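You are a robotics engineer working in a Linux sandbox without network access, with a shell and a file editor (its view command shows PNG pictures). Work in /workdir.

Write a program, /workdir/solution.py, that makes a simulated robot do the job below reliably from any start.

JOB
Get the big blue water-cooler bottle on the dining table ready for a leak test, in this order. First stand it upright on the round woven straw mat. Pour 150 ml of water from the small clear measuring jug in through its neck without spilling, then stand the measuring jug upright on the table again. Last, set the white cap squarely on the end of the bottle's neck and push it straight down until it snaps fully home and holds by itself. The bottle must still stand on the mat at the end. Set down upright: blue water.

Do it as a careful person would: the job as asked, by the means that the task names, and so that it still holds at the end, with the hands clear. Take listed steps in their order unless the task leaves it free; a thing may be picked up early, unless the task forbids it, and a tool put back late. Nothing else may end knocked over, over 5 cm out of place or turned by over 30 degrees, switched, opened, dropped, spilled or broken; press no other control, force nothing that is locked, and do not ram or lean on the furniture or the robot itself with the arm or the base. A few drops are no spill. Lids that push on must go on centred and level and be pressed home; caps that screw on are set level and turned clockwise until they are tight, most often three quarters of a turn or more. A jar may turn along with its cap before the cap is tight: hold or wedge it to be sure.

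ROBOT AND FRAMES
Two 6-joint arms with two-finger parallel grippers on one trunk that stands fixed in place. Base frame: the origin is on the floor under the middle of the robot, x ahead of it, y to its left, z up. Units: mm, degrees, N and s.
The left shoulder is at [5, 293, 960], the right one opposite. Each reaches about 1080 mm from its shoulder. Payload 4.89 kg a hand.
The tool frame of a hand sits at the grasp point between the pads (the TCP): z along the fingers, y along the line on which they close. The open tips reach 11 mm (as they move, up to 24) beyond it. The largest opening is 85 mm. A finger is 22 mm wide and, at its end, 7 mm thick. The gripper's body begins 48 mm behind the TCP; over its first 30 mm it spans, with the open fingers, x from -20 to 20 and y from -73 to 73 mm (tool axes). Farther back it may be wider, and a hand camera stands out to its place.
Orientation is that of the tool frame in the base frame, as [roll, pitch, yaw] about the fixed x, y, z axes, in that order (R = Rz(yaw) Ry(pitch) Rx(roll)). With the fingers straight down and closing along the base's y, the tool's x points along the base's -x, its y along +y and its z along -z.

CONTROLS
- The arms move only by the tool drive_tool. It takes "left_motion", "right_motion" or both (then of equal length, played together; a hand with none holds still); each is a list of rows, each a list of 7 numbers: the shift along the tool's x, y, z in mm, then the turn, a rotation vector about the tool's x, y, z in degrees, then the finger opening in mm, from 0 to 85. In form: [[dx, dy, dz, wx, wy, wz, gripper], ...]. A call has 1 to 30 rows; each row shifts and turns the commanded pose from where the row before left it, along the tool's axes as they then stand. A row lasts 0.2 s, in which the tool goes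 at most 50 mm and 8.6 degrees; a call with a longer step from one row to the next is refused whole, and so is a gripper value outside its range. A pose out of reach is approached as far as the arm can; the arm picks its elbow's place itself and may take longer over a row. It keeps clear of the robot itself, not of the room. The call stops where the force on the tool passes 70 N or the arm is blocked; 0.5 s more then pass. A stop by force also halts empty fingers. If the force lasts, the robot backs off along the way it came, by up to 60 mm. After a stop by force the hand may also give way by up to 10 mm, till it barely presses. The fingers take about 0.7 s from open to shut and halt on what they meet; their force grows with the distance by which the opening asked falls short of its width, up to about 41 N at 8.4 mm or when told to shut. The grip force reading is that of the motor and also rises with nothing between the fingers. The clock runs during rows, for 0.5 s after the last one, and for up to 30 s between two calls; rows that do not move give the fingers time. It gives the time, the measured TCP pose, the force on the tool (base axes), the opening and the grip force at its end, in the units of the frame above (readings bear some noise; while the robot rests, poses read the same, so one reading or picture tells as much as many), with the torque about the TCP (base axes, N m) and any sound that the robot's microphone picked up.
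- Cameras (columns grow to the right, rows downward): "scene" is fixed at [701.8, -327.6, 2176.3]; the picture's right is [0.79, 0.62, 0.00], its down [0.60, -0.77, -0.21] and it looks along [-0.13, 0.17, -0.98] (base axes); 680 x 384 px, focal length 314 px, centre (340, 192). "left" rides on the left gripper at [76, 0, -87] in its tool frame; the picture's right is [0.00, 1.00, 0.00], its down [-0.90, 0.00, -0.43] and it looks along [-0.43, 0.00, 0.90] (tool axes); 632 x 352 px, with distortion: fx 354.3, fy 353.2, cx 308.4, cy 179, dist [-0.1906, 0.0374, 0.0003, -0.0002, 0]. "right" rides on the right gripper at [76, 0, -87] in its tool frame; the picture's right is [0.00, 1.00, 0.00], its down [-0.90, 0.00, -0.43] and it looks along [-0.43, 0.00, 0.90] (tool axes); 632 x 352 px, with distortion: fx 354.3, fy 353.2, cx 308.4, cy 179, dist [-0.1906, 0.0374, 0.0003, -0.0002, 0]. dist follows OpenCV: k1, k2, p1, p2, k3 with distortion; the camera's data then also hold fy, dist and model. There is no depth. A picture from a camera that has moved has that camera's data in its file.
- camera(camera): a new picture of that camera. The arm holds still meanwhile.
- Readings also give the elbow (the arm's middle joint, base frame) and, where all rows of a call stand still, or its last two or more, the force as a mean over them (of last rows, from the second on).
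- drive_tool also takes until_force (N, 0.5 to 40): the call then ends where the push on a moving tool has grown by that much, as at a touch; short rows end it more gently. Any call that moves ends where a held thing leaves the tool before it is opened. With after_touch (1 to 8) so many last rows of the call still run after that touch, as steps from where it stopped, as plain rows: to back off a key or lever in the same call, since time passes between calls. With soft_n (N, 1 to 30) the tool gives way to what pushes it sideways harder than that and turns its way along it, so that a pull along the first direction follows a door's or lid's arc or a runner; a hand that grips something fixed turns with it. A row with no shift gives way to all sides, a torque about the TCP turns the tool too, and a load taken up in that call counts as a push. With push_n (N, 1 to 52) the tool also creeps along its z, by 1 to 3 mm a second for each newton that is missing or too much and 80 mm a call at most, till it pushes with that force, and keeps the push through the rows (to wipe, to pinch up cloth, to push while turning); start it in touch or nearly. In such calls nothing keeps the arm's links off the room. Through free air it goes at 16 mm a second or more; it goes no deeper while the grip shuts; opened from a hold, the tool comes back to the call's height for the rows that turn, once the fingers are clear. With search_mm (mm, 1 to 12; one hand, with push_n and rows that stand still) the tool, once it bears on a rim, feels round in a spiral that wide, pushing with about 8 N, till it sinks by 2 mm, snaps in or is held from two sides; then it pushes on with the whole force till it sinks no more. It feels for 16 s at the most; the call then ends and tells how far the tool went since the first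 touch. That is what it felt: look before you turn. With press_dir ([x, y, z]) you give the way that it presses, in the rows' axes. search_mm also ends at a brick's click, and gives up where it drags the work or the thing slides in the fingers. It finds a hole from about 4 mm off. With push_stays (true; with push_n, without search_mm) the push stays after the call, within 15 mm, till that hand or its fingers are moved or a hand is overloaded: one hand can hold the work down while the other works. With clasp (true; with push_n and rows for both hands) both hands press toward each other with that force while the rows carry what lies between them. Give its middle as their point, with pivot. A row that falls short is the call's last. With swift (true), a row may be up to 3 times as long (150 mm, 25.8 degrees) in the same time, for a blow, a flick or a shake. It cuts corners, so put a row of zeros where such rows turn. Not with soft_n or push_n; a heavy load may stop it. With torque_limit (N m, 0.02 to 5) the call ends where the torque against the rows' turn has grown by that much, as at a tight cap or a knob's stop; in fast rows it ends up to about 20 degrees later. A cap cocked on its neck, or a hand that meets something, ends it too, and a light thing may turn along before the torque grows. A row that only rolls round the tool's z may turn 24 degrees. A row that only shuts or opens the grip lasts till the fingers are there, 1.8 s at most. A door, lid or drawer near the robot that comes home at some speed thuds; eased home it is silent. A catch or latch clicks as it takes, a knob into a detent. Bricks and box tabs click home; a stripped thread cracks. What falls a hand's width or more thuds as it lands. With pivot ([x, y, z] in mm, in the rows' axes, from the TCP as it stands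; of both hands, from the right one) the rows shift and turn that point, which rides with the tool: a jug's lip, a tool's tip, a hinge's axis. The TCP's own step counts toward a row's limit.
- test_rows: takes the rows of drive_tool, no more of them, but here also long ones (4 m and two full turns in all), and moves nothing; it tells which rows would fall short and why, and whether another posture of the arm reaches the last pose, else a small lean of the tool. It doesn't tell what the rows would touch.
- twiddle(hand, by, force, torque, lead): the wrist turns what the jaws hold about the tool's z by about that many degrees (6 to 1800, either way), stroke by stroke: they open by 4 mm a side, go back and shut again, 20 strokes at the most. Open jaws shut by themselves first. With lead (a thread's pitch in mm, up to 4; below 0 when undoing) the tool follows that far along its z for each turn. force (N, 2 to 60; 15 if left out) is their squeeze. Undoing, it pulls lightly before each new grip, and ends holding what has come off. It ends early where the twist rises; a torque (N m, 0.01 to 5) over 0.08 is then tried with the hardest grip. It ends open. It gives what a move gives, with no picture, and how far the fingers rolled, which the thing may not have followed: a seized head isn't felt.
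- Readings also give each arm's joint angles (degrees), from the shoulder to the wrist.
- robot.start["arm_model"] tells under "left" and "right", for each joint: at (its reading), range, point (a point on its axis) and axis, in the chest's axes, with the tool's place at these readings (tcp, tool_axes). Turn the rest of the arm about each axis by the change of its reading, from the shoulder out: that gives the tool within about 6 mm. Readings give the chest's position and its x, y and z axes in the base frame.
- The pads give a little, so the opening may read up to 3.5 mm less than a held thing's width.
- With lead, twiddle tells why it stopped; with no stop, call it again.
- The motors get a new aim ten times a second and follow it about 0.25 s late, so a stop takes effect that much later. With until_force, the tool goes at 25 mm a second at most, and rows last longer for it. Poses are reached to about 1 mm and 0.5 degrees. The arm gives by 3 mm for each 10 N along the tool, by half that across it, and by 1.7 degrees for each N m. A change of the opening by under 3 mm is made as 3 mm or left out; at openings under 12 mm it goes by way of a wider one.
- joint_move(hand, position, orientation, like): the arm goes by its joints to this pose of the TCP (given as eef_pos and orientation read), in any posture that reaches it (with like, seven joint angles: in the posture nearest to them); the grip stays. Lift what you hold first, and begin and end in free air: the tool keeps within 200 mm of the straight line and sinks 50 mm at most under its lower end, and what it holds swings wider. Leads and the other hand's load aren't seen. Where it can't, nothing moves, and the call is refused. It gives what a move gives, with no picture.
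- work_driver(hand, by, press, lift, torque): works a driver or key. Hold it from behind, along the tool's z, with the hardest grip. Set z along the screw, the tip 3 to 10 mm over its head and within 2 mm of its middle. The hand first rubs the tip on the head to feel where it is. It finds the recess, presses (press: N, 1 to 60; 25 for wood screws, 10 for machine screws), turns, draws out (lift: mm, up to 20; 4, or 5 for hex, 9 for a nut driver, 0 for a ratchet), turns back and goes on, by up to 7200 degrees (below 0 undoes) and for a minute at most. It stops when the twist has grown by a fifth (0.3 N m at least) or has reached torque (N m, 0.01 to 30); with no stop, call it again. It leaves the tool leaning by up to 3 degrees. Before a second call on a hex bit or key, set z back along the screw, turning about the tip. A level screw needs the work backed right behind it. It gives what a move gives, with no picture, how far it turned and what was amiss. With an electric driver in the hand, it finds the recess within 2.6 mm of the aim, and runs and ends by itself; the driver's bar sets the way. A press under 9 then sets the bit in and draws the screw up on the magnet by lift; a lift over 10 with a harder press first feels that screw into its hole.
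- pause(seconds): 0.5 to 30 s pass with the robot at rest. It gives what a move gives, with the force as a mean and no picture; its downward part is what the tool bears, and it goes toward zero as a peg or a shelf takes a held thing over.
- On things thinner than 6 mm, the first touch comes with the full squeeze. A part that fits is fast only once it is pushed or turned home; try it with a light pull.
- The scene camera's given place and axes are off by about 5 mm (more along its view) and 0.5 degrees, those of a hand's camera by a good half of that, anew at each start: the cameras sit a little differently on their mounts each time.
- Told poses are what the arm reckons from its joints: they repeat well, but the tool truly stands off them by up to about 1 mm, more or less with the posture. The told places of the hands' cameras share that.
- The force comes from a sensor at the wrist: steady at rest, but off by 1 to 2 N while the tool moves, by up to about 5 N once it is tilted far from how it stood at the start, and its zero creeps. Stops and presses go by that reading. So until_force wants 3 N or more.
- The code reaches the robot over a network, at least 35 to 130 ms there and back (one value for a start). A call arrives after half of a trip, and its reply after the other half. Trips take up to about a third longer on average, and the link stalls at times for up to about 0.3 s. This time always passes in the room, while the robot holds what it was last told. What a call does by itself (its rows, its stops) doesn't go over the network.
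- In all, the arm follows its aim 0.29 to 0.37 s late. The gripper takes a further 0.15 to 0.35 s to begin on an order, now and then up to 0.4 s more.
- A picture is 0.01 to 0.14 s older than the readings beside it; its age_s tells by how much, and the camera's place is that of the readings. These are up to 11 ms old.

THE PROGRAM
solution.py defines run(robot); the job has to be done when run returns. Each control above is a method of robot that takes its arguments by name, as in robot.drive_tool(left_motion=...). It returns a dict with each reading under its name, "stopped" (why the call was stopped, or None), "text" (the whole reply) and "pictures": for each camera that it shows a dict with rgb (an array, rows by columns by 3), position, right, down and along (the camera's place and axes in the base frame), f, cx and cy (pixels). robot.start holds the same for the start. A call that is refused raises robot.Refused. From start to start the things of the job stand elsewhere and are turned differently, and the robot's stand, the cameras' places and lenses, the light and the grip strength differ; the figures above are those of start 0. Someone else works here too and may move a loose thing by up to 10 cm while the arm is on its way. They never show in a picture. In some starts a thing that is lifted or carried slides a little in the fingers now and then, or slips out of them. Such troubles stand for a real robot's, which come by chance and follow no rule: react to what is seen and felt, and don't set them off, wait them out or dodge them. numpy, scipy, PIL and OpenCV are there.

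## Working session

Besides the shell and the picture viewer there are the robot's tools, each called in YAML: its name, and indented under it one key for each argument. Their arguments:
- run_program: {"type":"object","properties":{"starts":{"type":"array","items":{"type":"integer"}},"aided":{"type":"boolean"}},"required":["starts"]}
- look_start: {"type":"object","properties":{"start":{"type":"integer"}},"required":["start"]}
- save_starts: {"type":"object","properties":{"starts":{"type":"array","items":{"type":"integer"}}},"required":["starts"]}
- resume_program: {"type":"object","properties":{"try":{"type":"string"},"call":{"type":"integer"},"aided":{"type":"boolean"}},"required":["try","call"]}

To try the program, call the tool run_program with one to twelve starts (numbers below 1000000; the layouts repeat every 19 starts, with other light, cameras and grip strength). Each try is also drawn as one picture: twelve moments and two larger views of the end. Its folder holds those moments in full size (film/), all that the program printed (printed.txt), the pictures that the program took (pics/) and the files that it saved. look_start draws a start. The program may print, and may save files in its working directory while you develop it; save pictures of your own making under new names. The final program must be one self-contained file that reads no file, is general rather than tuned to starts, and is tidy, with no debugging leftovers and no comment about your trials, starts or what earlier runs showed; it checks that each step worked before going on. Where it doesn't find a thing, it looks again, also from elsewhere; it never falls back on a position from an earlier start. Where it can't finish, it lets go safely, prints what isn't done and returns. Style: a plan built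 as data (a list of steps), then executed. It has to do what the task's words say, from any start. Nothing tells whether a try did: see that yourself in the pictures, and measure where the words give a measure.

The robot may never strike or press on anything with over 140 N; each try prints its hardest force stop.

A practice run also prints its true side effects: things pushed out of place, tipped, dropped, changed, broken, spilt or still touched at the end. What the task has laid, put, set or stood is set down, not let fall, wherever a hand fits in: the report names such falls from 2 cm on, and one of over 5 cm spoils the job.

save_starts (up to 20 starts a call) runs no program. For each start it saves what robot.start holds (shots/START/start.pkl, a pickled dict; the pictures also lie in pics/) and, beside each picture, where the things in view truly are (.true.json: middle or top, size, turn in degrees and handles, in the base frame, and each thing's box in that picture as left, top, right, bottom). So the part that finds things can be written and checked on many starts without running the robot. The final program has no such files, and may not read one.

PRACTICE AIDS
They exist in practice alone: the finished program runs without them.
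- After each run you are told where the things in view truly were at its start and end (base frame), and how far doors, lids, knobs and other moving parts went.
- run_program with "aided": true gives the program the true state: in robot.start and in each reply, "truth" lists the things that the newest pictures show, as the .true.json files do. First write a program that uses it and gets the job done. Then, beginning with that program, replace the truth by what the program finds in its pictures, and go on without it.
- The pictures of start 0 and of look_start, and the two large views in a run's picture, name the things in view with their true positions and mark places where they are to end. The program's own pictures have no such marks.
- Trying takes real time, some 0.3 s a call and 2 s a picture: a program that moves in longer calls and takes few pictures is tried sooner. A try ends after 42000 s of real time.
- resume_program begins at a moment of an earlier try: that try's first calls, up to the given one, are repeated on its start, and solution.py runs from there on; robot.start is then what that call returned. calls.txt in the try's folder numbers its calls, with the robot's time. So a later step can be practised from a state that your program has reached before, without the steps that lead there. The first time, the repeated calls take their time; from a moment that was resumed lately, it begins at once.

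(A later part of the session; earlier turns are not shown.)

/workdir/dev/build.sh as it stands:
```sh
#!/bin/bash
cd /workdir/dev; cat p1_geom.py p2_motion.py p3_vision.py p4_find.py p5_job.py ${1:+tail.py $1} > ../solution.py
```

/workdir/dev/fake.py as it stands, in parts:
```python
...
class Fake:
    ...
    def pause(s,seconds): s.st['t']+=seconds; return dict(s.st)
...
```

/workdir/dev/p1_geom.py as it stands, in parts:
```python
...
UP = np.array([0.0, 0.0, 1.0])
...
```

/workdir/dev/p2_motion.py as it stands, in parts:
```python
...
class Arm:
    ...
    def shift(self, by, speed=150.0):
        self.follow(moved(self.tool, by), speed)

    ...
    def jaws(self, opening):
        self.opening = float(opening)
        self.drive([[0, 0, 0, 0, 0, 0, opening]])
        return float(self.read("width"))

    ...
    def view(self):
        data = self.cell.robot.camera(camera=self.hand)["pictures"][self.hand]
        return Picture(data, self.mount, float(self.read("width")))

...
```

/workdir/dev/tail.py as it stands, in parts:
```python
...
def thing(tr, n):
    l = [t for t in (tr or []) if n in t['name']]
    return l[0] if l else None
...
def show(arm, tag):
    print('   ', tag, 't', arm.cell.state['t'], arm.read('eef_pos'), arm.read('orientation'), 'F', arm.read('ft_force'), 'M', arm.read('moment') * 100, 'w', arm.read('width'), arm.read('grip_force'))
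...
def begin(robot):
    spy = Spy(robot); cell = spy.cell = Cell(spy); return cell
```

```bash
cd /workdir; cat dev/p5_job.py
```

```text
# ---------------------------------------------------------------- the work place

class Cell:
    """The robot and what it knows about the things on the table."""

    def __init__(self, robot):
        self.robot, self.state = robot, dict(robot.start)
        self.arms = self.left, self.right = [Arm(self, hand) for hand in HANDS]
        self.place = {}
        self.handle = self.volume = self.pour_yaw = self.way_in = self.backdrop = None
        self.poured = False

    def note(self, reply):
        self.state.update(reply)
        return reply

    def scene(self):
        return Picture(self.robot.camera(camera="scene")["pictures"]["scene"])

    def posts(self, **instead):
        """The standing things as upright posts; a thing may be put elsewhere, or left out with None."""
        held = {arm.holds: None for arm in self.arms}
        posts = []
        for name, foot in {**self.place, **held, **instead}.items():
            if foot is not None:
                posts += [(foot, radius, foot[2] + top) for radius, top in POSTS[name]]
                if name == "jug":
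                    grip = foot if self.handle is None else foot + heading(self.handle) * 70
                    posts.append((grip, 90 if self.handle is None else 18, TABLE + BAR_HEIGHT + 6))
        return posts

    def overviews(self):
        """Pictures of the whole table: the scene camera's, again with the arms aside, then the hands' own."""
        yield self.scene()
        for arm in self.arms:
            arm.park(self.posts())
        yield self.scene()
        for arm, y in ((self.left, 400), (self.right, -250), (self.left, 100)):
            arm.travel(viewpoint([720, y, TABLE], 0, 80, 720), self.posts())
            yield arm.view()
            arm.park(self.posts())

    def survey(self, *names):
        """Find things anywhere on the table."""
        missing = list(names)
        for picture in self.overviews():
            for name in list(missing):
                avoid = [(foot, POSTS[other][0][0] + 25) for other, foot in self.place.items()
                         if other not in missing and POSTS[other] and name != "mat"]
                foot = find(picture, name, TABLE_MIDDLE, TABLE_REACH, avoid=avoid)
                if foot is not None:
                    self.place[name] = foot
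                    missing.remove(name)
            if not missing:
                return
        raise Trouble(f"the {' and the '.join(missing)} cannot be seen")

    def see(self, picture, name):
        """Update a thing's place from a hand camera's picture; tell whether it was seen."""
        near = self.place[name]
        foot = find(picture, name, near, 125, near[2])
        if foot is not None:
            self.place[name] = foot
        return foot is not None

    def see_jug(self, picture, name="jug"):
        """As `see`, but with the jug's handle and how much water it holds."""
        water = find_water(picture, self.place[name], 125)
        if water is not None:
            self.place[name] = at(water, TABLE)
            self.volume = math.pi * WATER_RADIUS ** 2 * (water[2] - TABLE - JUG_FLOOR) / 1000
        elif self.volume is None or not self.see(picture, name):
            return False
        self.handle = find_handle(picture, self.place[name])
        return self.handle is not None

    def home_in(self, arm, name, choices, see=None, instead=None, **how):
        """Go to the start of the best of `choices()` and look, until the thing stands where that path expects it.

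        Returns the picture, and the path shifted to where the thing was last seen.
        """
        failed = []
        for _ in range(5):
            fresh = [(path, penalty + any(np.allclose(path[0, :3, :3], R) for R in failed)) for path, penalty in choices()]
            path = arm.best(fresh, self.posts(**(instead or {})), **how)
            if path is None:
                raise Trouble(f"the {name} is out of the {arm.hand} hand's reach")
            expected = self.place[name]
            arm.travel(path[0], self.posts())
            picture = arm.view()
            if not (see or self.see)(picture, name):
                failed.append(path[0, :3, :3])
                self.survey(name)
            elif gap(expected, self.place[name]) < 30:
                return picture, np.array([moved(tool, self.place[name] - expected) for tool in path])
        raise Trouble(f"the {name} was not seen clearly")


POSTS = {"bottle": [(BOTTLE_RADIUS, 352), (103, 385), (38, 420), (NECK_RADIUS + 1, BOTTLE_HEIGHT + 1)],
         "jug": [(RIM_RADIUS + 1, JUG_HEIGHT)], "cap": [(CAP_RADIUS, CAP_HEIGHT)], "mat": []}


def views_of(target, yaw, down, distance, leeway=180, flips=(False,)):
    """One-pose paths that look at a point, the nearer to this heading the better."""
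    return [(viewpoint(target, yaw + off, down, distance, flip)[None], abs(off) / leeway / 3)
            for off in np.linspace(-leeway, leeway, 13) for flip in flips]


# ---------------------------------------------------------------- getting ready

def find_things(cell):
    cell.survey("bottle", "mat", "cap", "jug")


def true_camera(cell):
    """Look at the cap from three sides to learn how the left hand's camera sits on its mount."""
    arm, pictures, caps = cell.left, [], []
    arm.mount = np.zeros(6)
    for yaw, downs in ((85, (62, 80, 100, 118)), (0, (90, 70, 110)), (-85, (62, 80, 100))):
        picture, _ = cell.home_in(arm, "cap", lambda: [
            (path, penalty + rank / 6) for rank, down in enumerate(downs)
            for path, penalty in views_of(cell.place["cap"] + UP * CAP_HEIGHT, yaw, down, 215, 36)])
        pictures.append(picture)
        caps.append(cell.place["cap"])
    found, misfit = true_mount(pictures, caps)
    if misfit > 2.0:
        raise Trouble("the views of the cap do not agree")
    arm.mount, cell.place["cap"] = found[:6], at(found[6:8], TABLE)


def make_room(cell):
    """Shift the cap and the jug if the bottle would strike them, or keep the hand from them."""
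    look_into_jug(cell)
    watch_mat(cell)
    for name, take, put in (("cap", take_cap, put_cap), ("jug", take_jug, put_jug)):
        if ease_of_taking(cell, name, cell.place[name]) > (0.7 if name == "cap" else 0.38):
            continue
        cell.left.park(cell.posts())
        places = spots(cell.place[name], 450, 30, TABLE)
        size = 60 if name == "cap" else 100
        places = places[bare_wood(cell.scene(), places, size) & (np.abs(places[:, :2] - TABLE_MIDDLE) < TABLE_REACH).all(1)]
        free = (place for place in sorted(places, key=lambda place: gap(place, cell.place[name]))
                if room_around(place + UP * size, size, cell.posts(**{name: None}) + [(cell.place["mat"], 190, 2000)]) >= 0)
        spot = next((place for place in free if ease_of_taking(cell, name, place) > 0.9), None)
        if spot is None:
            raise Trouble(f"there is no free place for the {name}")
        take(cell)
        cell.place[name] = spot
        put(cell)


def ease_of_taking(cell, name, foot):
    """How well a thing at this place stays clear of the bottle, and can be taken once that is on the mat."""
    way = np.linspace(cell.place["bottle"], cell.place["mat"], 40)
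    own = cell.posts(**{**dict.fromkeys(cell.place), name: foot})
    if min(gap(xy, centre) - radius for xy, radius, _ in own for centre in way) < BOTTLE_RADIUS + 15:
        return 0.0
    choices = cap_grasps(foot) if name == "cap" else jug_grasps(foot, cell.handle)
    posts = cell.posts(**{name: None, "bottle": cell.place["mat"]})
    return max(cell.left.rate(path, posts, opening=OPENINGS[name], alone=True, floor=GRASP_FLOOR) for path, _ in choices)


OPENINGS = {"bottle": 85.0, "jug": 36.0, "cap": 80.0}
GRASP_FLOOR = TABLE - 22


def reach_for(cell, arm, name, choices, see=None):
    """Bring the open fingers round a thing; returns the path that was chosen."""
    arm.opening = OPENINGS[name]
    return cell.home_in(arm, name, choices, see, {name: None}, floor=GRASP_FLOOR)[1]


# ---------------------------------------------------------------- the bottle

NECK_GRIP_HEIGHT, CARRY_HEIGHT = BOTTLE_HEIGHT - 25, 32.0


def watch_mat(cell):
    """Put the left camera where it sees the mat, also while the bottle comes down on it."""
    cell.home_in(cell.left, "mat", lambda: views_of(cell.place["mat"], -80, 52, 640, 60, (False, True)),
                 instead={"bottle": cell.place["mat"]}, enough=90.0)


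def bottle_ways(bottle, mat):
    """Paths for the right hand: in to the neck, over to the mat, and out again."""
    ways = []
    for yaw, swing in itertools.product(range(10, 110, 10), range(-15, 61, 15)):
        start = pose(bottle + UP * NECK_GRIP_HEIGHT, aim(yaw, 40))
        end = pose(mat + UP * (NECK_GRIP_HEIGHT + MAT_HEIGHT), aim(yaw + swing, 40))
        ways.append((np.array([backed(start, 110), *between(start, end, 4), backed(end, 110)]), abs(swing) / 400))
    return ways


def place_bottle(cell):
    """Carry the bottle by its neck, just above the table, and stand it on the middle of the mat."""
    arm = cell.right
    if gap(cell.place["bottle"], cell.place["mat"]) < ON_MAT:
        return
    watch_mat(cell)
    path = reach_for(cell, arm, "bottle", lambda: bottle_ways(cell.place["bottle"], cell.place["mat"]))
    arm.feel_along(path[:2])
    arm.grasp("bottle", np.linalg.inv(arm.tool) @ pose(cell.place["bottle"]))
    empty = arm.lift_force()
    arm.shift(UP * CARRY_HEIGHT, 45)
    if not arm.holding() or empty - arm.lift_force() < 3:
        raise Trouble("the bottle did not come up")
    for _ in range(3):
        goal = cell.place["mat"]
        arm.line(pose(goal + UP * (NECK_GRIP_HEIGHT + CARRY_HEIGHT), path[-1, :3, :3]), 110, 15)
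        if not arm.holding():
            raise Trouble("the bottle slipped out of the fingers")
        if not cell.see(cell.left.view(), "mat") or gap(goal, cell.place["mat"]) < 12:
            break
    put_bottle(cell, TABLE + MAT_HEIGHT)


def put_bottle(cell, height=TABLE):
    arm = cell.right
    arm.set_down(height)
    cell.place["bottle"] = at((arm.tool @ arm.grip)[:3, 3], height)
    arm.release(OPENINGS["bottle"])
    arm.line(backed(arm.tool, 110), 130)


ON_MAT = 22.0


def gauge_neck(cell):
    """Measure the neck from two sides with the left camera; the bottle must stand upright on the mat."""
    cell.right.park(cell.posts())
    arm, foot = cell.left, at(cell.place["bottle"], TABLE + MAT_HEIGHT)
    along = bearing(foot - arm.kin.base)
    pictures = []
    for yaw in (along - 80, along):
        path = arm.best(views_of(foot + UP * (BOTTLE_HEIGHT - 20), yaw, 18, 225, 24, (True, False)), cell.posts())
        if path is None:
            raise Trouble("the neck cannot be seen from two sides")
        arm.travel(path[0], cell.posts())
        pictures.append(arm.view())
    foot = find_neck(pictures, foot)
    if foot is None or gap(foot, cell.place["mat"]) > ON_MAT:
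        cell.survey("bottle")
        raise Trouble("the bottle does not stand on the middle of the mat", place_bottle)
    cell.place["bottle"] = foot


def watch_neck(cell):
    """Choose the way of pouring, and put the right camera where it sees that from the side."""
    arm, foot = cell.right, cell.place["bottle"]
    toward = bearing(cell.left.kin.base - foot)
    cell.pour_yaw = toward + max(range(-30, 31, 10), key=lambda off: cell.left.rate(
        np.array([tipped(foot, toward + off, tilt) for tilt in (50, 65, 88)]) @ jug_grip(),
        cell.posts(), 10.0, opening=10, alone=True) - abs(off) / 150)
    middle = foot + UP * (BOTTLE_HEIGHT + 45) - heading(cell.pour_yaw) * 25
    choices = [(path, penalty) for flip, lift in ((False, -35), (True, 35))
               for path, penalty in views_of(middle + UP * lift, cell.pour_yaw - 90, 14, 320, 18, (flip,))]
    path = arm.best(choices, cell.posts())
    if path is None:
        raise Trouble("the right hand cannot watch the neck")
    arm.mount = np.zeros(6)
    arm.travel(path[0], cell.posts())
    picture = arm.view()
    seen = find_neck([picture], foot)
    if seen is None:
        raise Trouble("the neck is not where it was measured", gauge_neck)
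    arm.mount[0] = (foot - seen) @ picture.axes[0]
    cell.backdrop = picture


def neck_stays(cell, picture):
    seen = find_neck([picture], cell.place["bottle"])
    return seen is not None and gap(seen, cell.place["bottle"]) < 2.0


# ---------------------------------------------------------------- the jug

def jug_frame(foot, handle):
    """The standing jug's own frame: x points away from its handle."""
    return pose(foot, turn(UP, handle + 180))


def jug_grip(roll=0.0, twist=0.0):
    """The tool's pose in the jug's frame: fingers down on the handle's upper bar, close to the wall."""
    return pose([-59, 0, BAR_HEIGHT], turn(UP, twist) @ turn([1, 0, 0], roll)) @ pose([0, 0, -4], np.diag([1.0, -1, -1]))


def jug_grasps(foot, handle):
    grasps = []
    for roll, twist in itertools.product((0, -14, 14, -28, 28), (0, -9, 9)):
        tool = jug_frame(foot, handle) @ jug_grip(roll, twist)
        grasps.append((np.array([backed(tool, 60), tool, moved(tool, UP * 130)]), abs(roll) / 30 + abs(twist) / 25))
    return grasps


def look_into_jug(cell):
    cell.home_in(cell.left, "jug", lambda: views_of(cell.place["jug"] + UP * JUG_HEIGHT, 0, 90, 270), cell.see_jug)


def take_jug(cell):
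    arm = cell.left
    look_into_jug(cell)
    for _ in range(3):
        handle = cell.handle
        path = reach_for(cell, arm, "jug", lambda: jug_grasps(cell.place["jug"], cell.handle or handle), cell.see_jug)
        if abs(wrap(cell.handle - handle)) < 4:
            break
    arm.feel_along(path[:2])
    tool = arm.tool
    jug = jug_frame(cell.place["jug"], cell.handle)
    bar = apply(jug, jug_grip()[:3, 3])
    square = turn(UP, bearing(tool[:3, 0]) - bearing(jug[:3, 0]))
    arm.grasp("jug", np.linalg.inv(tool) @ pose(bar + square @ (jug[:3, 3] - bar), square @ jug[:3, :3]))
    cell.place["jug"], cell.handle = (tool @ arm.grip)[:3, 3], bearing(-tool[:3, 0])
    arm.shift(UP * 130, 110)
    if not arm.holding():
        raise Trouble("the jug slipped out of the fingers")


def put_jug(cell):
    """Stand the jug upright at its place."""
    arm = cell.left
    posts = cell.posts()
    stands = [jug_frame(cell.place["jug"], cell.handle + off) @ np.linalg.inv(arm.grip) for off in range(-180, 180, 15)]
    path = arm.best([(np.array([moved(tool, UP * 130), tool]), abs(i - 12) / 30) for i, tool in enumerate(stands)],
                    posts, load=NO_LOAD, opening=OPENINGS["jug"])
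    if path is None:
        raise Trouble("the jug's place is out of reach")
    arm.travel(path[0], posts, 200, 40)
    arm.set_down(TABLE)
    cell.handle = bearing(-(arm.tool @ arm.grip)[:3, 0])
    arm.release(OPENINGS["jug"])
    arm.line(backed(arm.tool, 75), 150)


# ---------------------------------------------------------------- pouring

LIP = np.array([RIM_RADIUS, 0, JUG_HEIGHT])
POUR = dict(flow=38.0, head=7.0, behind=5.0, clear=4.0, rise=18.0, back=40.0)


def held_volume(tilt, head):
    """Millilitres in the tilted jug when the water stands this high above its lip."""
    x = (np.arange(200) + 0.5) / 100 * WATER_RADIUS - WATER_RADIUS
    t = math.radians(tilt)
    depth = JUG_HEIGHT - JUG_FLOOR + (head - (WATER_RADIUS - x) * math.sin(t)) / math.cos(t)
    chord = 2 * np.sqrt(WATER_RADIUS ** 2 - x * x)
    return (np.clip(depth, 0, JUG_HEIGHT - JUG_FLOOR) * chord).sum() * WATER_RADIUS / 100 / 1000


def tilt_for(volume, head):
    tilts = np.arange(89.5, 20, -0.5)
    return np.interp(volume, [held_volume(tilt, head) for tilt in tilts], tilts)


def tipped(bottle, yaw, tilt):
    """The jug's pose with its lip just over the neck and its wall clear of the neck's rim."""
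    over = POUR["clear"] + (NECK_RADIUS - POUR["behind"]) / math.tan(math.radians(max(tilt, 40))) - (RIM_RADIUS - JUG_RADIUS)
    lip = bottle + UP * (BOTTLE_HEIGHT + over) - heading(yaw) * POUR["behind"]
    R = turn(UP, yaw) @ turn([0, 1, 0], tilt)
    return pose(lip - R @ LIP, R)


def pouring(cell, tilt, shift=(0, 0, 0)):
    """The tool's pose for that."""
    return moved(tipped(cell.place["bottle"], cell.pour_yaw, tilt), shift) @ np.linalg.inv(cell.left.grip)


def ready_tilt(cell):
    """A tilt safely short of that at which the water starts to run."""
    return tilt_for(cell.volume, 0) - 9


def way_to_neck(cell):
    """From upright beside the bottle, up and over to its neck, tilting short of pouring."""
    ready, ways = ready_tilt(cell), []

    def beside(share, off, out, up):
        return pouring(cell, ready * share, heading(cell.pour_yaw - off) * out + UP * up)

    for start, off in itertools.product(((90, 190, 70), (70, 230, 0), (45, 290, -130), (35, 310, -210)), (90, 60, 38)):
        way = [beside(0, *start), beside(0.7, off, 170, 40), beside(1, max(off, 70), 85, 24), beside(1, 0, 0, 22)]
        ways.append((np.concatenate([between(a, b, 3)[:-1] for a, b in zip(way, way[1:])] + [way[-1:]]), (90 - off) / 500))
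    path = cell.left.best(ways, cell.posts(), enough=14.0)
    if path is None:
        raise Trouble("there is no way to the neck with the jug", take_jug)
    return path


def jug_outline(eye):
    """The jug's sides, rim and foot in its own frame, as seen from this point of it."""
    return np.concatenate([flanks(np.zeros(3), JUG_RADIUS, np.linspace(10, JUG_HEIGHT - 8, 22), eye),
                           ring(UP * JUG_HEIGHT, RIM_RADIUS, 24)])


def bring_jug(cell):
    """Bring the jug's lip over the neck, and see from the side how it now sits in the fingers."""
    arm = cell.left
    way = cell.way_in = way_to_neck(cell)
    arm.travel(way[0], cell.posts(), 150, 30)
    arm.follow(way[1:], 120, 18)
    if not arm.holding():
        raise Trouble("the jug slipped out of the fingers", take_jug)
    picture = cell.right.view()
    if not neck_stays(cell, picture):
        raise Trouble("the neck is not where it was measured", gauge_neck)
    picture.rgb -= cell.backdrop.rgb
    eye = apply(np.linalg.inv(arm.tool @ arm.grip), picture.eye)
    grip = find_slip(picture, arm.tool, arm.grip, jug_outline(eye), (13, 13, 11))
    if grip is None:
        raise Trouble("the jug is not seen over the neck", watch_neck)
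    arm.grip = grip


def pour(cell):
    arm = cell.left
    p, ready = POUR, ready_tilt(cell)
    arm.line(pouring(cell, ready), 40, 10)
    count = round(POUR_ML / p["flow"] / 0.2)
    tilts = [tilt_for(cell.volume - POUR_ML * i / count, p["head"]) for i in range(count + 1)]
    rise = math.ceil((tilts[0] - ready) / p["rise"] / 0.2)
    tilts = list(np.linspace(ready, tilts[0], rise + 1)[1:-1]) + tilts
    tilts += [tilts[-1] - p["back"] * 0.2 * i for i in (1, 2, 3)]
    print("tilts", len(tilts), np.round(tilts, 1))
    arm.drive(arm.rows_through([pouring(cell, t) for t in tilts[-30:]]))
    cell.poured = True


def return_jug(cell):
    arm = cell.left
    if (arm.tool @ arm.grip)[2, 2] < 0.95:
        arm.follow(cell.way_in[::-1], 200, 35)
    put_jug(cell)


# ---------------------------------------------------------------- the cap

CAP_GRIP_HEIGHT = 24.0


def cap_grasps(foot):
    tools = [(pose(foot + UP * CAP_GRIP_HEIGHT, aim(yaw, 45)), abs(yaw) / 300) for yaw in range(-105, 106, 15)]
    return [(np.array([backed(tool, 65), tool, moved(tool, UP * 90)]), penalty) for tool, penalty in tools]


def take_cap(cell):
    arm = cell.left
    path = reach_for(cell, arm, "cap", lambda: cap_grasps(cell.place["cap"]))
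    arm.feel_along(path[:2])
    arm.grasp("cap", np.linalg.inv(arm.tool) @ pose(arm.tool[:3, 3] * [1, 1, 0] + UP * TABLE, turn(UP, bearing(arm.tool[:3, 2]))))
    arm.shift(UP * 90, 150)
    if not arm.holding():
        raise Trouble("the cap slipped out of the fingers")


def cap_poses(cell, foot, yaws):
    """Tool poses that hold the cap level with its foot at this point."""
    return [pose(foot, turn(UP, yaw)) @ np.linalg.inv(cell.left.grip) for yaw in yaws]


def put_cap(cell):
    arm = cell.left
    tools = cap_poses(cell, cell.place["cap"], range(-105, 106, 15))
    path = arm.best([(np.array([moved(tool, UP * 90), tool, backed(tool, 65)]), 0) for tool in tools], cell.posts(),
                    load=NO_LOAD, opening=OPENINGS["cap"], floor=GRASP_FLOOR)
    if path is None:
        raise Trouble("the cap's place is out of reach")
    arm.travel(path[0], cell.posts())
    arm.set_down(TABLE)
    arm.release(OPENINGS["cap"])
    arm.line(backed(arm.tool, 65), 150)


def bring_cap(cell):
    """Hold the cap level just over the neck, and see how it now sits in the fingers."""
    arm = cell.left
    top = cell.place["bottle"] + UP * BOTTLE_HEIGHT
    tools = cap_poses(cell, top, range(-105, 46, 15))
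    path = arm.best([(np.array([moved(tool, UP * 40), moved(tool, -UP * 30)]), 0) for tool in tools],
                    cell.posts(bottle=cell.place["bottle"] - UP * 60), load=NO_LOAD, opening=62)
    if path is None:
        raise Trouble("the neck is out of reach with the cap")
    arm.travel(path[0], cell.posts())
    if not arm.holding():
        raise Trouble("the cap slipped out of the fingers", take_cap)
    picture = arm.view()
    picture.opening = None
    grip = find_slip(picture, arm.tool, arm.grip, ring(UP * CAP_HEIGHT, CAP_RADIUS, 60), (9, 9, 12))
    if grip is None:
        raise Trouble("the cap does not sit well in the fingers", take_cap)
    arm.grip = grip
    if not neck_stays(cell, cell.right.view()):
        raise Trouble("the neck is not where it was measured", gauge_neck)
```

```bash
cd /workdir; cat dev/tail.py dev/e6.py dev/e7.py dev/fake.py dev/dv.py
```

```text
# ================================================================ development only
import pickle, time
np.set_printoptions(precision=1, suppress=True, linewidth=200)
def thing(tr, n):
    l = [t for t in (tr or []) if n in t['name']]
    return l[0] if l else None
class Spy:
    def __init__(s, robot):
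        s.r = robot; s.start = robot.start; s.n = 0; s.tag = ''; s.state = dict(robot.start); s.t0 = time.time(); s.truth = None; s.cell = None
    def __getattr__(s, name):
        f = getattr(s.r, name)
        if not callable(f) or name == 'Refused': return f
        def g(**k):
            r = f(**k)
            if name == 'camera':
                s.n += 1; s.truth = r.get('truth')
                c = s.cell
                pickle.dump(dict(pictures=r['pictures'], truth=r.get('truth'), state={k: v for k, v in s.state.items() if k not in ('pictures', 'arm_model')},
                                 cell=dict(place=dict(c.place), handle=c.handle, pour_yaw=c.pour_yaw, mount=[a.mount.copy() for a in c.arms], grip=[a.grip for a in c.arms], tool=[a.tool for a in c.arms])),
                            open(f'v{s.n:02d}_{k["camera"]}_{s.tag}.pkl', 'wb'))
            else:
                s.state.update(r)
                extra = [l for l in r['text'].split('\n') if not l.startswith(('t:', 'left_', 'right_', 'chest', 'left joints', 'right joints'))]
                if extra: print('      ', r.get('t'), [e[:260] for e in extra])
            return r
        return g
def show(arm, tag):
    print('   ', tag, 't', arm.cell.state['t'], arm.read('eef_pos'), arm.read('orientation'), 'F', arm.read('ft_force'), 'M', arm.read('moment') * 100, 'w', arm.read('width'), arm.read('grip_force'))
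def step(cell, f):
    spy = cell.robot; spy.tag = f.__name__; g0 = cell.left.grip
    f(cell)
    err = {}
    for k, n in (('bottle', 'gallon'), ('mat', 'mat'), ('cap', ' cap'), ('jug', 'measuring')):
        t = thing(spy.truth, n)
        if t and k in cell.place:
            c = np.array(t['centre'], float) - (23.5 * heading(t['yaw']) if k == 'jug' else 0)
            if k not in (cell.left.holds, cell.right.holds): err[k] = (cell.place[k] - c)[:2].round(1).tolist()
    print(f.__name__, 't', cell.state['t'], 'wall', round(time.time() - spy.t0), err, flush=True)
    if g0 is not None and cell.left.grip is not None and g0 is not cell.left.grip:
        d = cell.left.grip @ np.linalg.inv(g0); print('    slip', d[:3, 3], Rotation.from_matrix(d[:3, :3]).as_rotvec(degrees=True))
def begin(robot):
    spy = Spy(robot); cell = spy.cell = Cell(spy); return cell
def cap_test(cell):
    L = cell.left; top = cell.place['bottle'] + UP * BOTTLE_HEIGHT
    def foot(): return (L.tool @ L.grip)[:3, 3] - top
    yaw = bearing((L.tool @ L.grip)[:3, 0])
    L.line(cap_poses(cell, top + UP * 8, [yaw])[0], 60); show(L, f'hover {foot()}'); cell.right.view()
    for i in range(3):
        L.touch_down(40 + foot()[2] - 6, 4, 1.5); show(L, f'touch {foot()}')
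        if L.lift_force() > 3: break
    cell.right.view(); L.view()
    down = (L.tool[:3, :3].T @ -UP).tolist()
    for n in (12, 25, 45):
        L.drive([[0, 0, 0, 0, 0, 0, 0]] * 8, push_n=n, press_dir=down); show(L, f'push {n} {foot()}'); cell.right.view(); print(thing(cell.robot.truth, ' cap'))
    L.release(80); show(L, 'open'); L.line(backed(L.tool, 70)); cell.right.view(); print(cell.robot.truth); L.view()
def run(robot):
    cell = begin(robot)
    for f in (find_things, true_camera, make_room, place_bottle, gauge_neck, watch_neck, take_jug, bring_jug, return_jug, take_cap, bring_cap, cap_test):
        step(cell, f)
        if f is true_camera: print('    mount', cell.left.mount * [1, 1, 1, 10, 10, 10])
        if f is take_jug: print('    volume', cell.volume)
        if f is bring_jug: print('    jug', (cell.left.tool @ cell.left.grip @ [-23.5, 0, 62.5, 1])[:3], thing(cell.robot.truth, 'measuring'))
def run(robot):
    cell = begin(robot); L = cell.left; L.opening = 0
    show(L, 'shut'); L.view()
    try:
        for d in (10, 10, 20, 40, 50):
            L.shift(UP * d, 60); show(L, f'up {d}'); L.view(); print(thing(cell.robot.truth, 'measuring'))
    except Trouble as e:
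        print(e); show(L, 'lost'); L.view(); print(thing(cell.robot.truth, 'measuring'))
import sys,pickle,importlib,time,traceback,os
import numpy as np
sys.path.insert(0,'/workdir'); os.chdir('/tmp')
import solution as S
from scipy.spatial.transform import Rotation
L=pickle.load(open('/workdir/dev/layouts.pkl','rb'))
class Fake:
    class Refused(Exception): pass
    def __init__(s,n,shift=None):
        s.start=pickle.load(open(f'/workdir/shots/{n}/start.pkl','rb')); s.st=dict(s.start); d=L[n]
        s.w={k:S.at(d[k],755) for k in ('bottle','mat','jug','cap')}; s.yaw=d['yaw']; s.held={}; s.cell=None; s.minroom=(999,''); s.minease=(999,''); s.tag=''; s.pics=0; s.shift=shift; s.tilt=0
    def T(s,h): return S.pose(s.st[h+'_eef_pos'],Rotation.from_euler('xyz',s.st[h+'_orientation'],degrees=True).as_matrix())
    def pause(s,seconds): s.st['t']+=seconds; return dict(s.st)
    def drive_tool(s,left_motion=None,right_motion=None,until_force=None,**k):
        h,rows=('left',left_motion) if left_motion else ('right',right_motion); assert 1<=len(rows)<=30,len(rows)
        arm=getattr(s.cell,h); T=s.T(h); s.st['stopped']=None; Ts=[]
        for r in rows:
            assert np.linalg.norm(r[:3])<=50 and np.linalg.norm(r[3:6])<=8.6,r
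            T=T@S.pose(r[:3],Rotation.from_rotvec(r[3:6],degrees=True).as_matrix()); Ts.append(T)
            s.st['t']+=max(.2,np.linalg.norm(r[:3])/25 if until_force else 0)
        s.st['t']+=.6; s.st[h+'_eef_pos']=T[:3,3].tolist(); s.st[h+'_orientation']=Rotation.from_matrix(T[:3,:3]).as_euler('xyz',degrees=True).tolist()
        q=arm.kin.joints(np.array(Ts)); e=arm.kin.ease(q); s.minease=min(s.minease,(round(e),s.tag))
        if not until_force and s.tag not in ('pour',) and e>0 and len(rows)>1:
            near=[n for n in ('jug','cap','bottle') if n not in s.held.get(h,{}) and np.linalg.norm(Ts[0][:3,3]-s.w[n]-S.UP*{'jug':105,'cap':24,'bottle':453}[n])<75]
            s.minroom=min(s.minroom,(round(arm.room(q,s.cell.posts(**dict.fromkeys(near)),load=S.NO_LOAD if T[2,3]<900 or Ts[0][2,3]<900 else None)),s.tag+':'+h))
        w=rows[-1][6]
        if w==0 and h not in s.held and arm.holds: s.held[h]={arm.holds:np.linalg.inv(T)@S.pose(s.w[arm.holds])}; s.st['t']+=1
        if w>0 and h in s.held:
            (n,g),=s.held.pop(h).items(); s.w[n]=S.at((T@g)[:3,3],755); s.st['t']+=1
            if n=='jug': s.yaw=S.bearing(-T[:3,0])
        s.st[h+'_width']=S.GRIP_WIDTHS[arm.holds] if arm.holds and h in s.held else w
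        s.st[h+'_ft_force']=[0,0,0]
        if h in s.held:
            (n,g),=s.held[h].items(); z=(T@g)[2,3]; s.st[h+'_ft_force']=[0,0,-7.6 if z>760 else 0]
            if n=='jug' and s.tag in ('take_jug','make_room'): s.tilt=max(s.tilt,max(np.degrees(np.arccos(min(1,(t@g)[2,2]))) for t in Ts))
        return dict(s.st)
    def camera(s,camera):
        s.pics+=1; s.st['t']+=.3
        if s.shift and s.tag==s.shift[0]: s.w[s.shift[1]]=s.w[s.shift[1]]+s.shift[2]; s.shift=None
        return dict(pictures=s.start['pictures'])
R=None
S.find=lambda p,name,near,reach,floor=755,avoid=():S.at(R.w[name],floor)
S.find_water=lambda p,near,reach:S.at(R.w['jug'],755+float(os.environ.get('LV',45)))
S.find_handle=lambda p,foot:R.yaw
S.find_neck=lambda ps,near,reach=14:S.at(R.w['bottle'],near[2]) if S.gap(near,R.w['bottle'])<reach else None
S.true_mount=lambda ps,caps:(np.r_[np.zeros(6),caps[-1][:2],31],0)
S.find_slip=lambda p,tool,grip,*a:grip
def go(n,names,shift=None):
    global R
    R=Fake(n,shift); cell=R.cell=S.Cell(R); out=f'{n:2d}'; t0=time.time()
    try:
        for f in names:
            R.tag=f; getattr(S,f)(cell); out+=f' {R.st["t"]:.0f}'
    except S.Trouble as e: out+=f' TROUBLE {f}: {e}'
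    mv={k:(R.w[k][:2]).round().tolist() for k in ('jug',) if S.gap(R.w[k],L[n][k])>20}
    print(out,'| room',R.minroom,'ease',R.minease,'pics',R.pics,'cpu',round(time.time()-t0),mv,R.w['cap'][:2].round(),flush=True)
if __name__=='__main__':
    for n in eval(sys.argv[1]): go(n,sys.argv[2].split())
import sys, pickle, glob, json, time
TABLE=755.0
exec(open('/workdir/dev/p1_geom.py').read()); exec(open('/workdir/dev/p3_vision.py').read()); exec(open('/workdir/dev/p4_find.py').read())
np.set_printoptions(precision=2, suppress=True, linewidth=170)
def thing(tr,n):
    l=[t for t in (tr or []) if n in t['name']]; return l[0] if l else None
def loadp(f, opening=85, mount=np.zeros(6)):
    r=pickle.load(open(f,'rb')); k,p=list(r['pictures'].items())[0]
    P=Picture(p, mount, None if k=='scene' else opening); P.truth=r.get('truth'); P.state=r.get('state'); return P
def shot(n,cam='scene'):
    r=pickle.load(open(f'/workdir/shots/{n}/start.pkl','rb')); P=Picture(r['pictures'][cam], opening=None if cam=='scene' else 85)
    P.truth=json.load(open(f'/workdir/shots/{n}/pics/000_{cam}.true.json'))['things']; return P
def draw(P, outlines, S=2, box=None, txt=''):
    a=cv2.resize(P.rgb.astype(np.uint8),None,fx=S,fy=S,interpolation=cv2.INTER_CUBIC)
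    cols=[(0,255,0),(255,255,0),(0,255,255),(255,0,255),(255,0,0)]
    for i,o in enumerate(outlines):
        uv,n,sh=P.trace(o)
        for p in uv[sh]: cv2.circle(a,tuple(int(round(v)) for v in (p+.5)*S-.5),1,cols[i%5],-1)
    if box: a=a[int(box[1]*S):int(box[3]*S),int(box[0]*S):int(box[2]*S)].copy()
    cv2.putText(a,txt,(4,14),0,0.5,(0,255,0),1); return a
def sheet(ims,cols,out='/tmp/m.png'):
    h=max(i.shape[0] for i in ims); w=max(i.shape[1] for i in ims); W=np.zeros((h*((len(ims)+cols-1)//cols),w*cols,3),np.uint8)
    for k,i in enumerate(ims): W[h*(k//cols):h*(k//cols)+i.shape[0],w*(k%cols):w*(k%cols)+i.shape[1]]=i
    cv2.imwrite(out,W[...,::-1])
```

```bash
cd /workdir; cat runs/006_start0/printed.txt | cut -c1-260 | head -120; ls runs/006_start0 runs/006_start0/pics | head -80; cat dev/e4.py
```

```text
shut t 65.3 [757.7 531.7 856.8] [-179.8   -0.2 -121.3] F [0.7 0.  1. ] M [ 0.15 -0.09  0.05] w 10.4 41.3
lifted t 71.1 [757.8 531.9 877.3] [-179.8    0.2 -121.3] F [-0.3 -0.5 -4.8] M [ 0.27 -0.18 -0.02] w 10.4 40.5
over t 91.3 [ 667.3   63.  1342.2] [179.8  44.9 149.2] F [-1.2 -2.1 -5. ] M [ 0.21 -0.05  0.29] w 10.4 40.4
{'name': 'measuring jug', 'centre': [670.0, 61.0, 1290.0], 'size': [133.0, 86.0, 125.0], 'yaw': -31.0, 'tilt': 45, 'foot_top_z': [1198.0, 1381.0], 'handles': [[700.0, 44.0, 1338.0]]}
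tilt 60 t 100.8 [ 657.8   67.9 1337. ] [-179.8   60.   149.3] F [-1.5 -3.5 -5.2] M [ 0.27 -0.01  0.53] w 10.4 40.8
    [-1.57, -3.62, -5.48] {'name': 'measuring jug', 'centre': [672.0, 59.0, 1287.0], 'size': [133.0, 86.0, 125.0], 'yaw': -31.0, 'tilt': 60, 'foot_top_z': [1199.0, 1376.0], 'handles': [[690.0, 49.0, 1343.0]]}
tilt 64 t 108.3 [ 652.6   71.  1340.5] [-180.    64.   149.6] F [-1.3 -4.2 -5.8] M [ 0.25 -0.05  0.62] w 10.4 41.2
    [-1.42, -4.08, -5.41] {'name': 'measuring jug', 'centre': [670.0, 60.0, 1292.0], 'size': [133.0, 86.0, 125.0], 'yaw': -31.0, 'tilt': 64, 'foot_top_z': [1205.0, 1379.0], 'handles': [[684.0, 52.0, 1349.0]]}
tilt 67 t 115.2 [ 648.7   72.8 1341.2] [-179.9   66.9  149.8] F [-2.2 -3.8 -5.4] M [ 0.2  -0.04  0.64] w 10.4 40.5
    [-2.2, -3.79, -5.25] {'name': 'measuring jug', 'centre': [668.0, 61.0, 1294.0], 'size': [133.0, 86.0, 125.0], 'yaw': -30.0, 'tilt': 67, 'foot_top_z': [1208.0, 1380.0], 'handles': [[680.0, 54.0, 1352.0]]}
tilt 70 t 122.1 [ 645.    75.1 1343.3] [-179.9   69.8  149.7] F [-1.1 -4.4 -5.4] M [0.22 0.01 0.64] w 10.4 41.0
    [-1.34, -4.16, -5.47] {'name': 'measuring jug', 'centre': [665.0, 63.0, 1296.0], 'size': [133.0, 86.0, 125.0], 'yaw': -30.0, 'tilt': 68, 'foot_top_z': [1210.0, 1381.0], 'handles': [[676.0, 56.0, 1353.0]]}
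tilt 73 t 129.2 [ 640.6   77.4 1343.7] [-179.9   73.3  149.3] F [-1.7 -4.1 -5.7] M [ 0.12 -0.09  0.65] w 10.4 40.5
    [-1.88, -4.0, -5.6] {'name': 'measuring jug', 'centre': [663.0, 64.0, 1297.0], 'size': [133.0, 86.0, 125.0], 'yaw': -31.0, 'tilt': 71, 'foot_top_z': [1214.0, 1380.0], 'handles': [[671.0, 59.0, 1356.0]]}
tilt 76 t 136.0 [ 636.3   81.1 1345.4] [-179.8   75.8  149.7] F [-1.9 -4.5 -4. ] M [0.23 0.09 0.74] w 10.4 40.8
    [-2.04, -4.72, -4.18] {'name': 'measuring jug', 'centre': [660.0, 66.0, 1300.0], 'size': [133.0, 86.0, 125.0], 'yaw': -31.0, 'tilt': 74, 'foot_top_z': [1219.0, 1382.0], 'handles': [[666.0, 63.0, 1359.0]]}
tilt 79 t 143.1 [ 632.4   81.7 1346.2] [-179.3   79.   150.1] F [-2.2 -4.8 -3.7] M [0.18 0.09 0.79] w 10.4 40.6
    [-2.13, -4.68, -3.64] {'name': 'measuring jug', 'centre': [659.0, 66.0, 1303.0], 'size': [133.0, 86.0, 125.0], 'yaw': -30.0, 'tilt': 77, 'foot_top_z': [1224.0, 1382.0], 'handles': [[662.0, 64.0, 1362.0]]}
tilt 82 t 150.0 [ 627.6   85.5 1346.9] [-178.4   81.9  151.1] F [-2.2 -5.4 -3.1] M [0.18 0.17 0.88] w 10.4 40.8
    [-2.15, -5.63, -3.31] {'name': 'measuring jug', 'centre': [656.0, 68.0, 1305.0], 'size': [133.0, 86.0, 125.0], 'yaw': -30.0, 'tilt': 80, 'foot_top_z': [1228.0, 1381.0], 'handles': [[656.0, 68.0, 1364.0]]}
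tilt 85 t 156.9 [ 623.5   87.9 1347.1] [177.   85.1 146.6] F [-1.9 -6.  -3.4] M [0.11 0.12 0.95] w 10.4 40.8
    [-1.93, -6.06, -3.44] {'name': 'measuring jug', 'centre': [654.0, 70.0, 1307.0], 'size': [133.0, 86.0, 125.0], 'yaw': -33.0, 'tilt': 83, 'foot_top_z': [1233.0, 1381.0], 'handles': [[651.0, 71.0, 1366.0]]}
tilt 88 t 163.8 [ 619.1   90.7 1347.3] [-179.8   87.9  149.7] F [-1.9 -6.  -3. ] M [0.08 0.12 0.93] w 10.4 40.8
    [-1.9, -5.81, -2.98] {'name': 'measuring jug', 'centre': [651.0, 72.0, 1309.0], 'size': [133.0, 86.0, 125.0], 'yaw': -31.0, 'tilt': 86, 'foot_top_z': [1238.0, 1380.0], 'handles': [[646.0, 74.0, 1368.0]]}
tilt 92 t 171.3 [ 612.9   94.1 1347.6] [  0.2  87.8 -30.2] F [-2.8 -5.4 -3.2] M [0.   0.14 0.93] w 10.4 40.6
    [-2.61, -5.74, -3.22] {'name': 'measuring jug', 'centre': [645.0, 75.0, 1310.0], 'size': [133.0, 86.0, 125.0], 'yaw': -32.0, 'tilt': 87, 'foot_top_z': [1240.0, 1379.0], 'handles': [[639.0, 78.0, 1369.0]]}
over t 181.0 [ 668.5   62.1 1340.7] [-179.9   44.7  149.4] F [-0.7 -2.4 -3.5] M [ 0.19 -0.11  0.26] w 10.4 40.5
lifted t 198.0 [757.3 531.7 877.4] [-1.797e+02  1.000e-01 -1.207e+02] F [-0.5 -1.2 -1.5] M [ 0.27 -0.12 -0.01] w 10.4 40.4
open t 205.9 [757.4 532.2 859.8] [ 179.9   -0.5 -121.1] F [ 0.4 -0.4  0.7] M [0.05 0.06 0.  ] w 36.4 0.0
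[{'name': 'five-gallon water jug', 'centre': [591.0, 107.0, 998.0], 'size': [270.0, 257.0, 478.0], 'yaw': 33.0, 'tilt': 0, 'foot_top_z': [759.0, 1237.0]}, {'name': 'woven place mat', 'centre': [595.0, 107.0, 757.0], 'size': [280.0, 280.0, 4.0], 'yaw': -166.0, 
runs/006_start0:
calls.txt
film
film.png
pics
printed.txt
solution.py
v01_left_jug_pre.pkl
v02_left_jug_at.pkl
v03_left_jug_held.pkl
v04_right_pour45.pkl
v05_left_pour45.pkl
v06_right_pour60a.pkl
v07_right_pour64a.pkl
v08_right_pour64b.pkl
v09_right_pour67a.pkl
v10_right_pour70a.pkl
v11_right_pour70b.pkl
v12_right_pour73a.pkl
v13_right_pour76a.pkl
v14_right_pour76b.pkl
v15_right_pour79a.pkl
v16_right_pour82a.pkl
v17_right_pour82b.pkl
v18_right_pour85a.pkl
v19_right_pour88a.pkl
v20_right_pour92a.pkl
v21_right_pour92b.pkl
v22_left_pour92.pkl
v23_left_jug_held.pkl
v24_left_end.pkl

runs/006_start0/pics:
034_left.json
034_left.png
037_left.json
037_left.png
042_left.json
042_left.png
051_right.json
051_right.png
052_left.json
052_left.png
056_right.json
056_right.png
060_right.json
060_right.png
062_right.json
062_right.png
065_right.json
065_right.png
069_right.json
069_right.png
071_right.json
071_right.png
074_right.json
074_right.png
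078_right.json
078_right.png
080_right.json
080_right.png
083_right.json
083_right.png
086_right.json
086_right.png
089_right.json
089_right.png
091_right.json
091_right.png
095_right.json
095_right.png
098_right.json
098_right.png
101_right.json
101_right.png
102_left.json
102_left.png
113_left.json
113_left.png
119_left.json
def run(robot):
    c = Cell(robot); L, R = c.left, c.right
    B = np.array([591., 107, 0]); jy = 59; J = np.array([739., 501, 0]) - 23.5 * heading(jy)
    posts = bposts(B); jposts = [(J, 90, 880)]
    py = bearing(L.kin.base - B)
    Jp = pose(at(J, TABLE), turn(UP, jy + 180))
    grip = pose([-59, 0, 102], np.diag([1., -1, -1]))
    G = Jp @ grip
    L.opening = 36
    L.travel(moved(G, UP * 70), posts + jposts); c.view('left', 'jug_pre')
    L.line(G, 80); c.view('left', 'jug_at')
    L.jaws(0); c.show(L, 'shut')
    L.shift(UP * 20, 40); L.force(3); c.show(L, 'lifted')
    c.view('left', 'jug_held')
    side = heading(py - 90)
    L.shift(UP * 120)
    L.travel(jug_pose(at(B, 1050) + side * 300, py, 0) @ grip, posts, 120, 25)
    L.line(jug_pose(at(B, 1300) + side * 230, py, 35) @ grip, 100, 15)
    L.line(jug_pose(at(B, 1285), py, 45) @ grip, 80, 15); L.force(2); c.show(L, 'over')
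    c.view('right', 'pour45'); print(thing(c.state['truth'], 'measuring')); c.view('left', 'pour45')
    def P(t):
        h = 1237 + 8 + 27 / math.tan(math.radians(min(t, 90)))
        return jug_pose(at(B, h) - heading(py) * 6, py, t) @ grip
    L.follow([P(t) for t in np.arange(46, 61)], 60, 8)
    for t in (60, 64, 67, 70, 73, 76, 79, 82, 85, 88, 92):
        L.line(P(t), 30, 2.0); c.view('right', f'pour{t}a'); L.force(3); c.show(L, f'tilt {t}'); print('   ', c.state['left_mean force'], thing(c.state['truth'], 'measuring'))
        if t in (64, 70, 76, 82, 92): c.view('right', f'pour{t}b')
    c.view('left', 'pour92')
    L.follow([P(t) for t in np.arange(91, 44, -1)], 60, 20); L.line(jug_pose(at(B, 1285), py, 45) @ grip, 80, 15); L.force(3); c.show(L, 'over')
    L.line(jug_pose(at(B, 1300) + side * 230, py, 35) @ grip, 150, 25)
    L.line(jug_pose(at(B, 1050) + side * 300, py, 0) @ grip, 150, 25)
    L.travel(moved(G, UP * 100), posts); L.line(moved(G, UP * 20)); L.force(3); c.show(L, 'lifted'); c.view('left', 'jug_held')
    L.line(G, 30); L.jaws(36); L.force(3); c.show(L, 'open'); L.shift(UP * 80); print(c.view('left', 'end')['truth'])
```

```bash
cd /workdir; cat runs/008_start3/printed.txt | cut -c1-300 | tail -40; tail -15 runs/008_start3/calls.txt | cut -c1-250; ls runs/008_start6 runs/008_start3; cat runs/008_start6/printed.txt | cut -c1-300 | tail -30; tail -5 runs/008_start6/calls.txt | cut -c1-200
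```

```text
find_things t 0.0 wall 2 {'bottle': [-1.1, -2.9], 'mat': [-4.5, -3.6], 'jug': [-7.2, -4.0]}
true_camera t 20.5 wall 35 {'bottle': [-1.1, -2.9], 'mat': [-4.5, -3.6], 'cap': [1.0, -1.9], 'jug': [-7.2, -4.0]}
    mount [0.1 1.6 3.9 1.5 0.6 1.4]
Traceback (most recent call last):
  File "solution.py", line 1259, in run
    step(cell, f)
    ~~~~^^^^^^^^^
  File "solution.py", line 1231, in step
    f(cell)
    ~^^^^^^
  File "solution.py", line 853, in make_room
    take(cell)
    ~~~~^^^^^^
  File "solution.py", line 1155, in take_cap
    arm.grasp("cap", np.linalg.inv(arm.tool) @ pose(arm.tool[:3, 3] * [1, 1, 0] + UP * TABLE, turn(UP, bearing(arm.tool[:3, 2]))))
    ~~~~~~~~~^^^^^^^^^^^^^^^^^^^^^^^^^^^^^^^^^^^^^^^^^^^^^^^^^^^^^^^^^^^^^^^^^^^^^^^^^^^^^^^^^^^^^^^^^^^^^^^^^^^^^^^^^^^^^^^^^^^^^
  File "solution.py", line 368, in grasp
    raise Trouble(f"the fingers missed the {name}")
<run_path>.Trouble: the fingers missed the cap
5 10.0 s camera
6 15.4 s drive_tool
7 20.5 s drive_tool
8 20.6 s camera
9 25.0 s drive_tool
10 25.1 s camera
11 29.8 s drive_tool
12 29.9 s camera
13 33.8 s drive_tool
14 33.9 s camera
15 39.0 s drive_tool
16 39.0 s camera
17 42.8 s drive_tool
18 45.1 s drive_tool
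19 46.5 s drive_tool
runs/008_start3:
calls.txt
film
film.png
pics
printed.txt
solution.py
v01_scene_find_things.pkl
v02_left_true_camera.pkl
v03_left_true_camera.pkl
v04_left_true_camera.pkl
v05_left_make_room.pkl
v06_left_make_room.pkl
v07_scene_make_room.pkl
v08_left_make_room.pkl

runs/008_start6:
calls.txt
film
film.png
pics
printed.txt
solution.py
v01_scene_find_things.pkl
v02_left_true_camera.pkl
v03_left_true_camera.pkl
v04_left_true_camera.pkl
v05_left_make_room.pkl
v06_left_make_room.pkl
v07_left_place_bottle.pkl
v08_right_place_bottle.pkl
v09_left_place_bottle.pkl
v10_left_gauge_neck.pkl
v11_left_gauge_neck.pkl
v12_right_watch_neck.pkl
v13_left_take_jug.pkl
v14_left_take_jug.pkl
v15_right_bring_jug.pkl
find_things t 0.0 wall 3 {'bottle': [-1.5, 5.1], 'mat': [-5.7, 11.5], 'jug': [-10.4, 15.2]}
true_camera t 20.7 wall 37 {'bottle': [-1.5, 5.1], 'mat': [-5.7, 11.5], 'cap': [1.0, 0.7], 'jug': [-10.4, 15.2]}
    mount [ 0.6 -1.1 -6.7 -1.4 -0.2 -1.6]
make_room t 34.3 wall 58 {'bottle': [-1.5, 5.1], 'mat': [3.3, 0.7], 'cap': [1.0, 0.7], 'jug': [-1.6, 1.6]}
       62.3 ["stopped in row 11 (right hand): the force on the tool changed by as much as was asked; the commanded pose now lies on the row's line, as far along as the tool got"]
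       63.6 ["stopped in row 4 (right hand): the force on the tool changed by as much as was asked; the commanded pose now lies on the row's line, as far along as the tool got"]
place_bottle t 67.7 wall 122 {'bottle': [-1.9, 5.5], 'mat': [2.9, 1.2], 'cap': [1.0, 0.7], 'jug': [-1.6, 1.6]}
gauge_neck t 77.9 wall 138 {'bottle': [2.3, 1.0], 'mat': [2.9, 1.2], 'jug': [-1.6, 1.6]}
watch_neck t 83.5 wall 146 {'bottle': [2.3, 1.0], 'mat': [2.9, 1.2], 'jug': [-1.6, 1.6]}
take_jug t 101.5 wall 174 {'bottle': [2.3, 1.0], 'mat': [2.9, 1.2], 'cap': [1.0, 0.7]}
    volume 253.79480345206514
Traceback (most recent call last):
  File "solution.py", line 1259, in run
    step(cell, f)
    ~~~~^^^^^^^^^
  File "solution.py", line 1231, in step
    f(cell)
    ~^^^^^^
  File "solution.py", line 1111, in bring_jug
    raise Trouble("the neck is not where it was measured", gauge_neck)
<run_path>.Trouble: the neck is not where it was measured
41 101.5 s drive_tool
42 105.9 s drive_tool
43 110.5 s drive_tool
44 116.1 s drive_tool
45 116.2 s camera
```

```bash
cd /workdir; cat > dev/e8.py <<'E'
def run(robot):
    cell = begin(robot); L = cell.left
    show(L, 'start'); L.view(); print(thing(cell.robot.truth, ' cap'))
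    for w in (60, 56, 52, 48, 0):
        L.jaws(w); show(L, f'jaws {w}'); robot.pause(seconds=0.5)
    L.view(); print(thing(cell.robot.truth, ' cap'))
    L.shift(UP*40); show(L, 'up'); L.view(); print(thing(cell.robot.truth, ' cap'))
E
dev/build.sh e8.py
```

```text
(no output)
```

resume_program:
  try: "runs/008_start3"
  call: 17
  aided: true

```text
start 3: the program ran to its end; ended at 57 s after 14 calls; force stops 0; side effects: water jug/cap is still touched; picture: runs/010_start3/film.png
truly, at the start (base frame, mm): five-gallon water jug middle [664.0, -179.0, 994.0], turned -104.0 degrees; woven place mat middle [641.0, 235.0, 757.0], turned 76.0 degrees; measuring jug middle [535.0, 507.0, 818.0], turned -118.0 degrees; dining table top [650.0, 50.0, 755.0], turned 90.0 degrees
truly, at the end (base frame, mm): five-gallon water jug middle [664.0, -179.0, 994.0], turned -104.0 degrees; woven place mat middle [641.0, 235.0, 757.0], turned 76.0 degrees; measuring jug middle [535.0, 507.0, 818.0], turned -118.0 degrees; dining table top [650.0, 50.0, 755.0], turned 90.0 degrees; water jug cap middle [851.0, 199.0, 810.0], turned 90.0 degrees; white napkin middle [1048.0, 350.0, 756.0], its own corners [[1191.0, 181.0, 757.0], [1216.0, 483.0, 756.0], [913.0, 513.0, 758.0], [893.0, 214.0, 755.0]], 100% lying open
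    start t 42.8 [850.3 198.9 779.6] [-179.7  -45.2  -60.2] F [-3.   2.2  0.9] M [-19. -35.  14.] w 80.4 0.0
{'name': 'water jug cap', 'centre': [850.0, 200.0, 771.0], 'size': [62.0, 62.0, 32.0], 'yaw': 90.0, 'tilt': 0, 'foot_top_z': [755.0, 787.0]}
    jaws 60 t 44.1 [850.5 199.2 779.6] [179.6 -45.2 -59.7] F [-3.1  2.2  1.2] M [-19. -36.  14.] w 60.9 0.5
    jaws 56 t 46.4 [850.4 199.3 780.1] [179.6 -45.2 -59.7] F [-3.2  2.7  1.7] M [-24. -39.  14.] w 56.7 4.0
    jaws 52 t 49.1 [850.3 199.8 780.3] [179.6 -45.3 -59.7] F [-3.8  2.6  3.8] M [-32. -47.  17.] w 54.9 9.4
    jaws 48 t 51.3 [850.2 200.1 780.6] [179.6 -45.3 -59.7] F [-3.6  2.8  3.9] M [-28. -37.  17.] w 52.8 18.0
    jaws 0 t 53.4 [850.6 199.4 780.8] [179.6 -45.3 -59.8] F [-3.9  2.3  3.7] M [-19. -39.  20.] w 51.6 31.3
{'name': 'water jug cap', 'centre': [851.0, 199.0, 771.0], 'size': [62.0, 62.0, 32.0], 'yaw': 90.0, 'tilt': 0, 'foot_top_z': [755.0, 787.0]}
    up t 56.6 [850.1 199.  819.3] [179.6 -45.3 -59.8] F [-3.1  1.9  0.8] M [-16. -37.  12.] w 51.6 31.8
{'name': 'water jug cap', 'centre': [851.0, 199.0, 810.0], 'size': [62.0, 62.0, 32.0], 'yaw': 90.0, 'tilt': 0, 'foot_top_z': [794.0, 826.0]}
```

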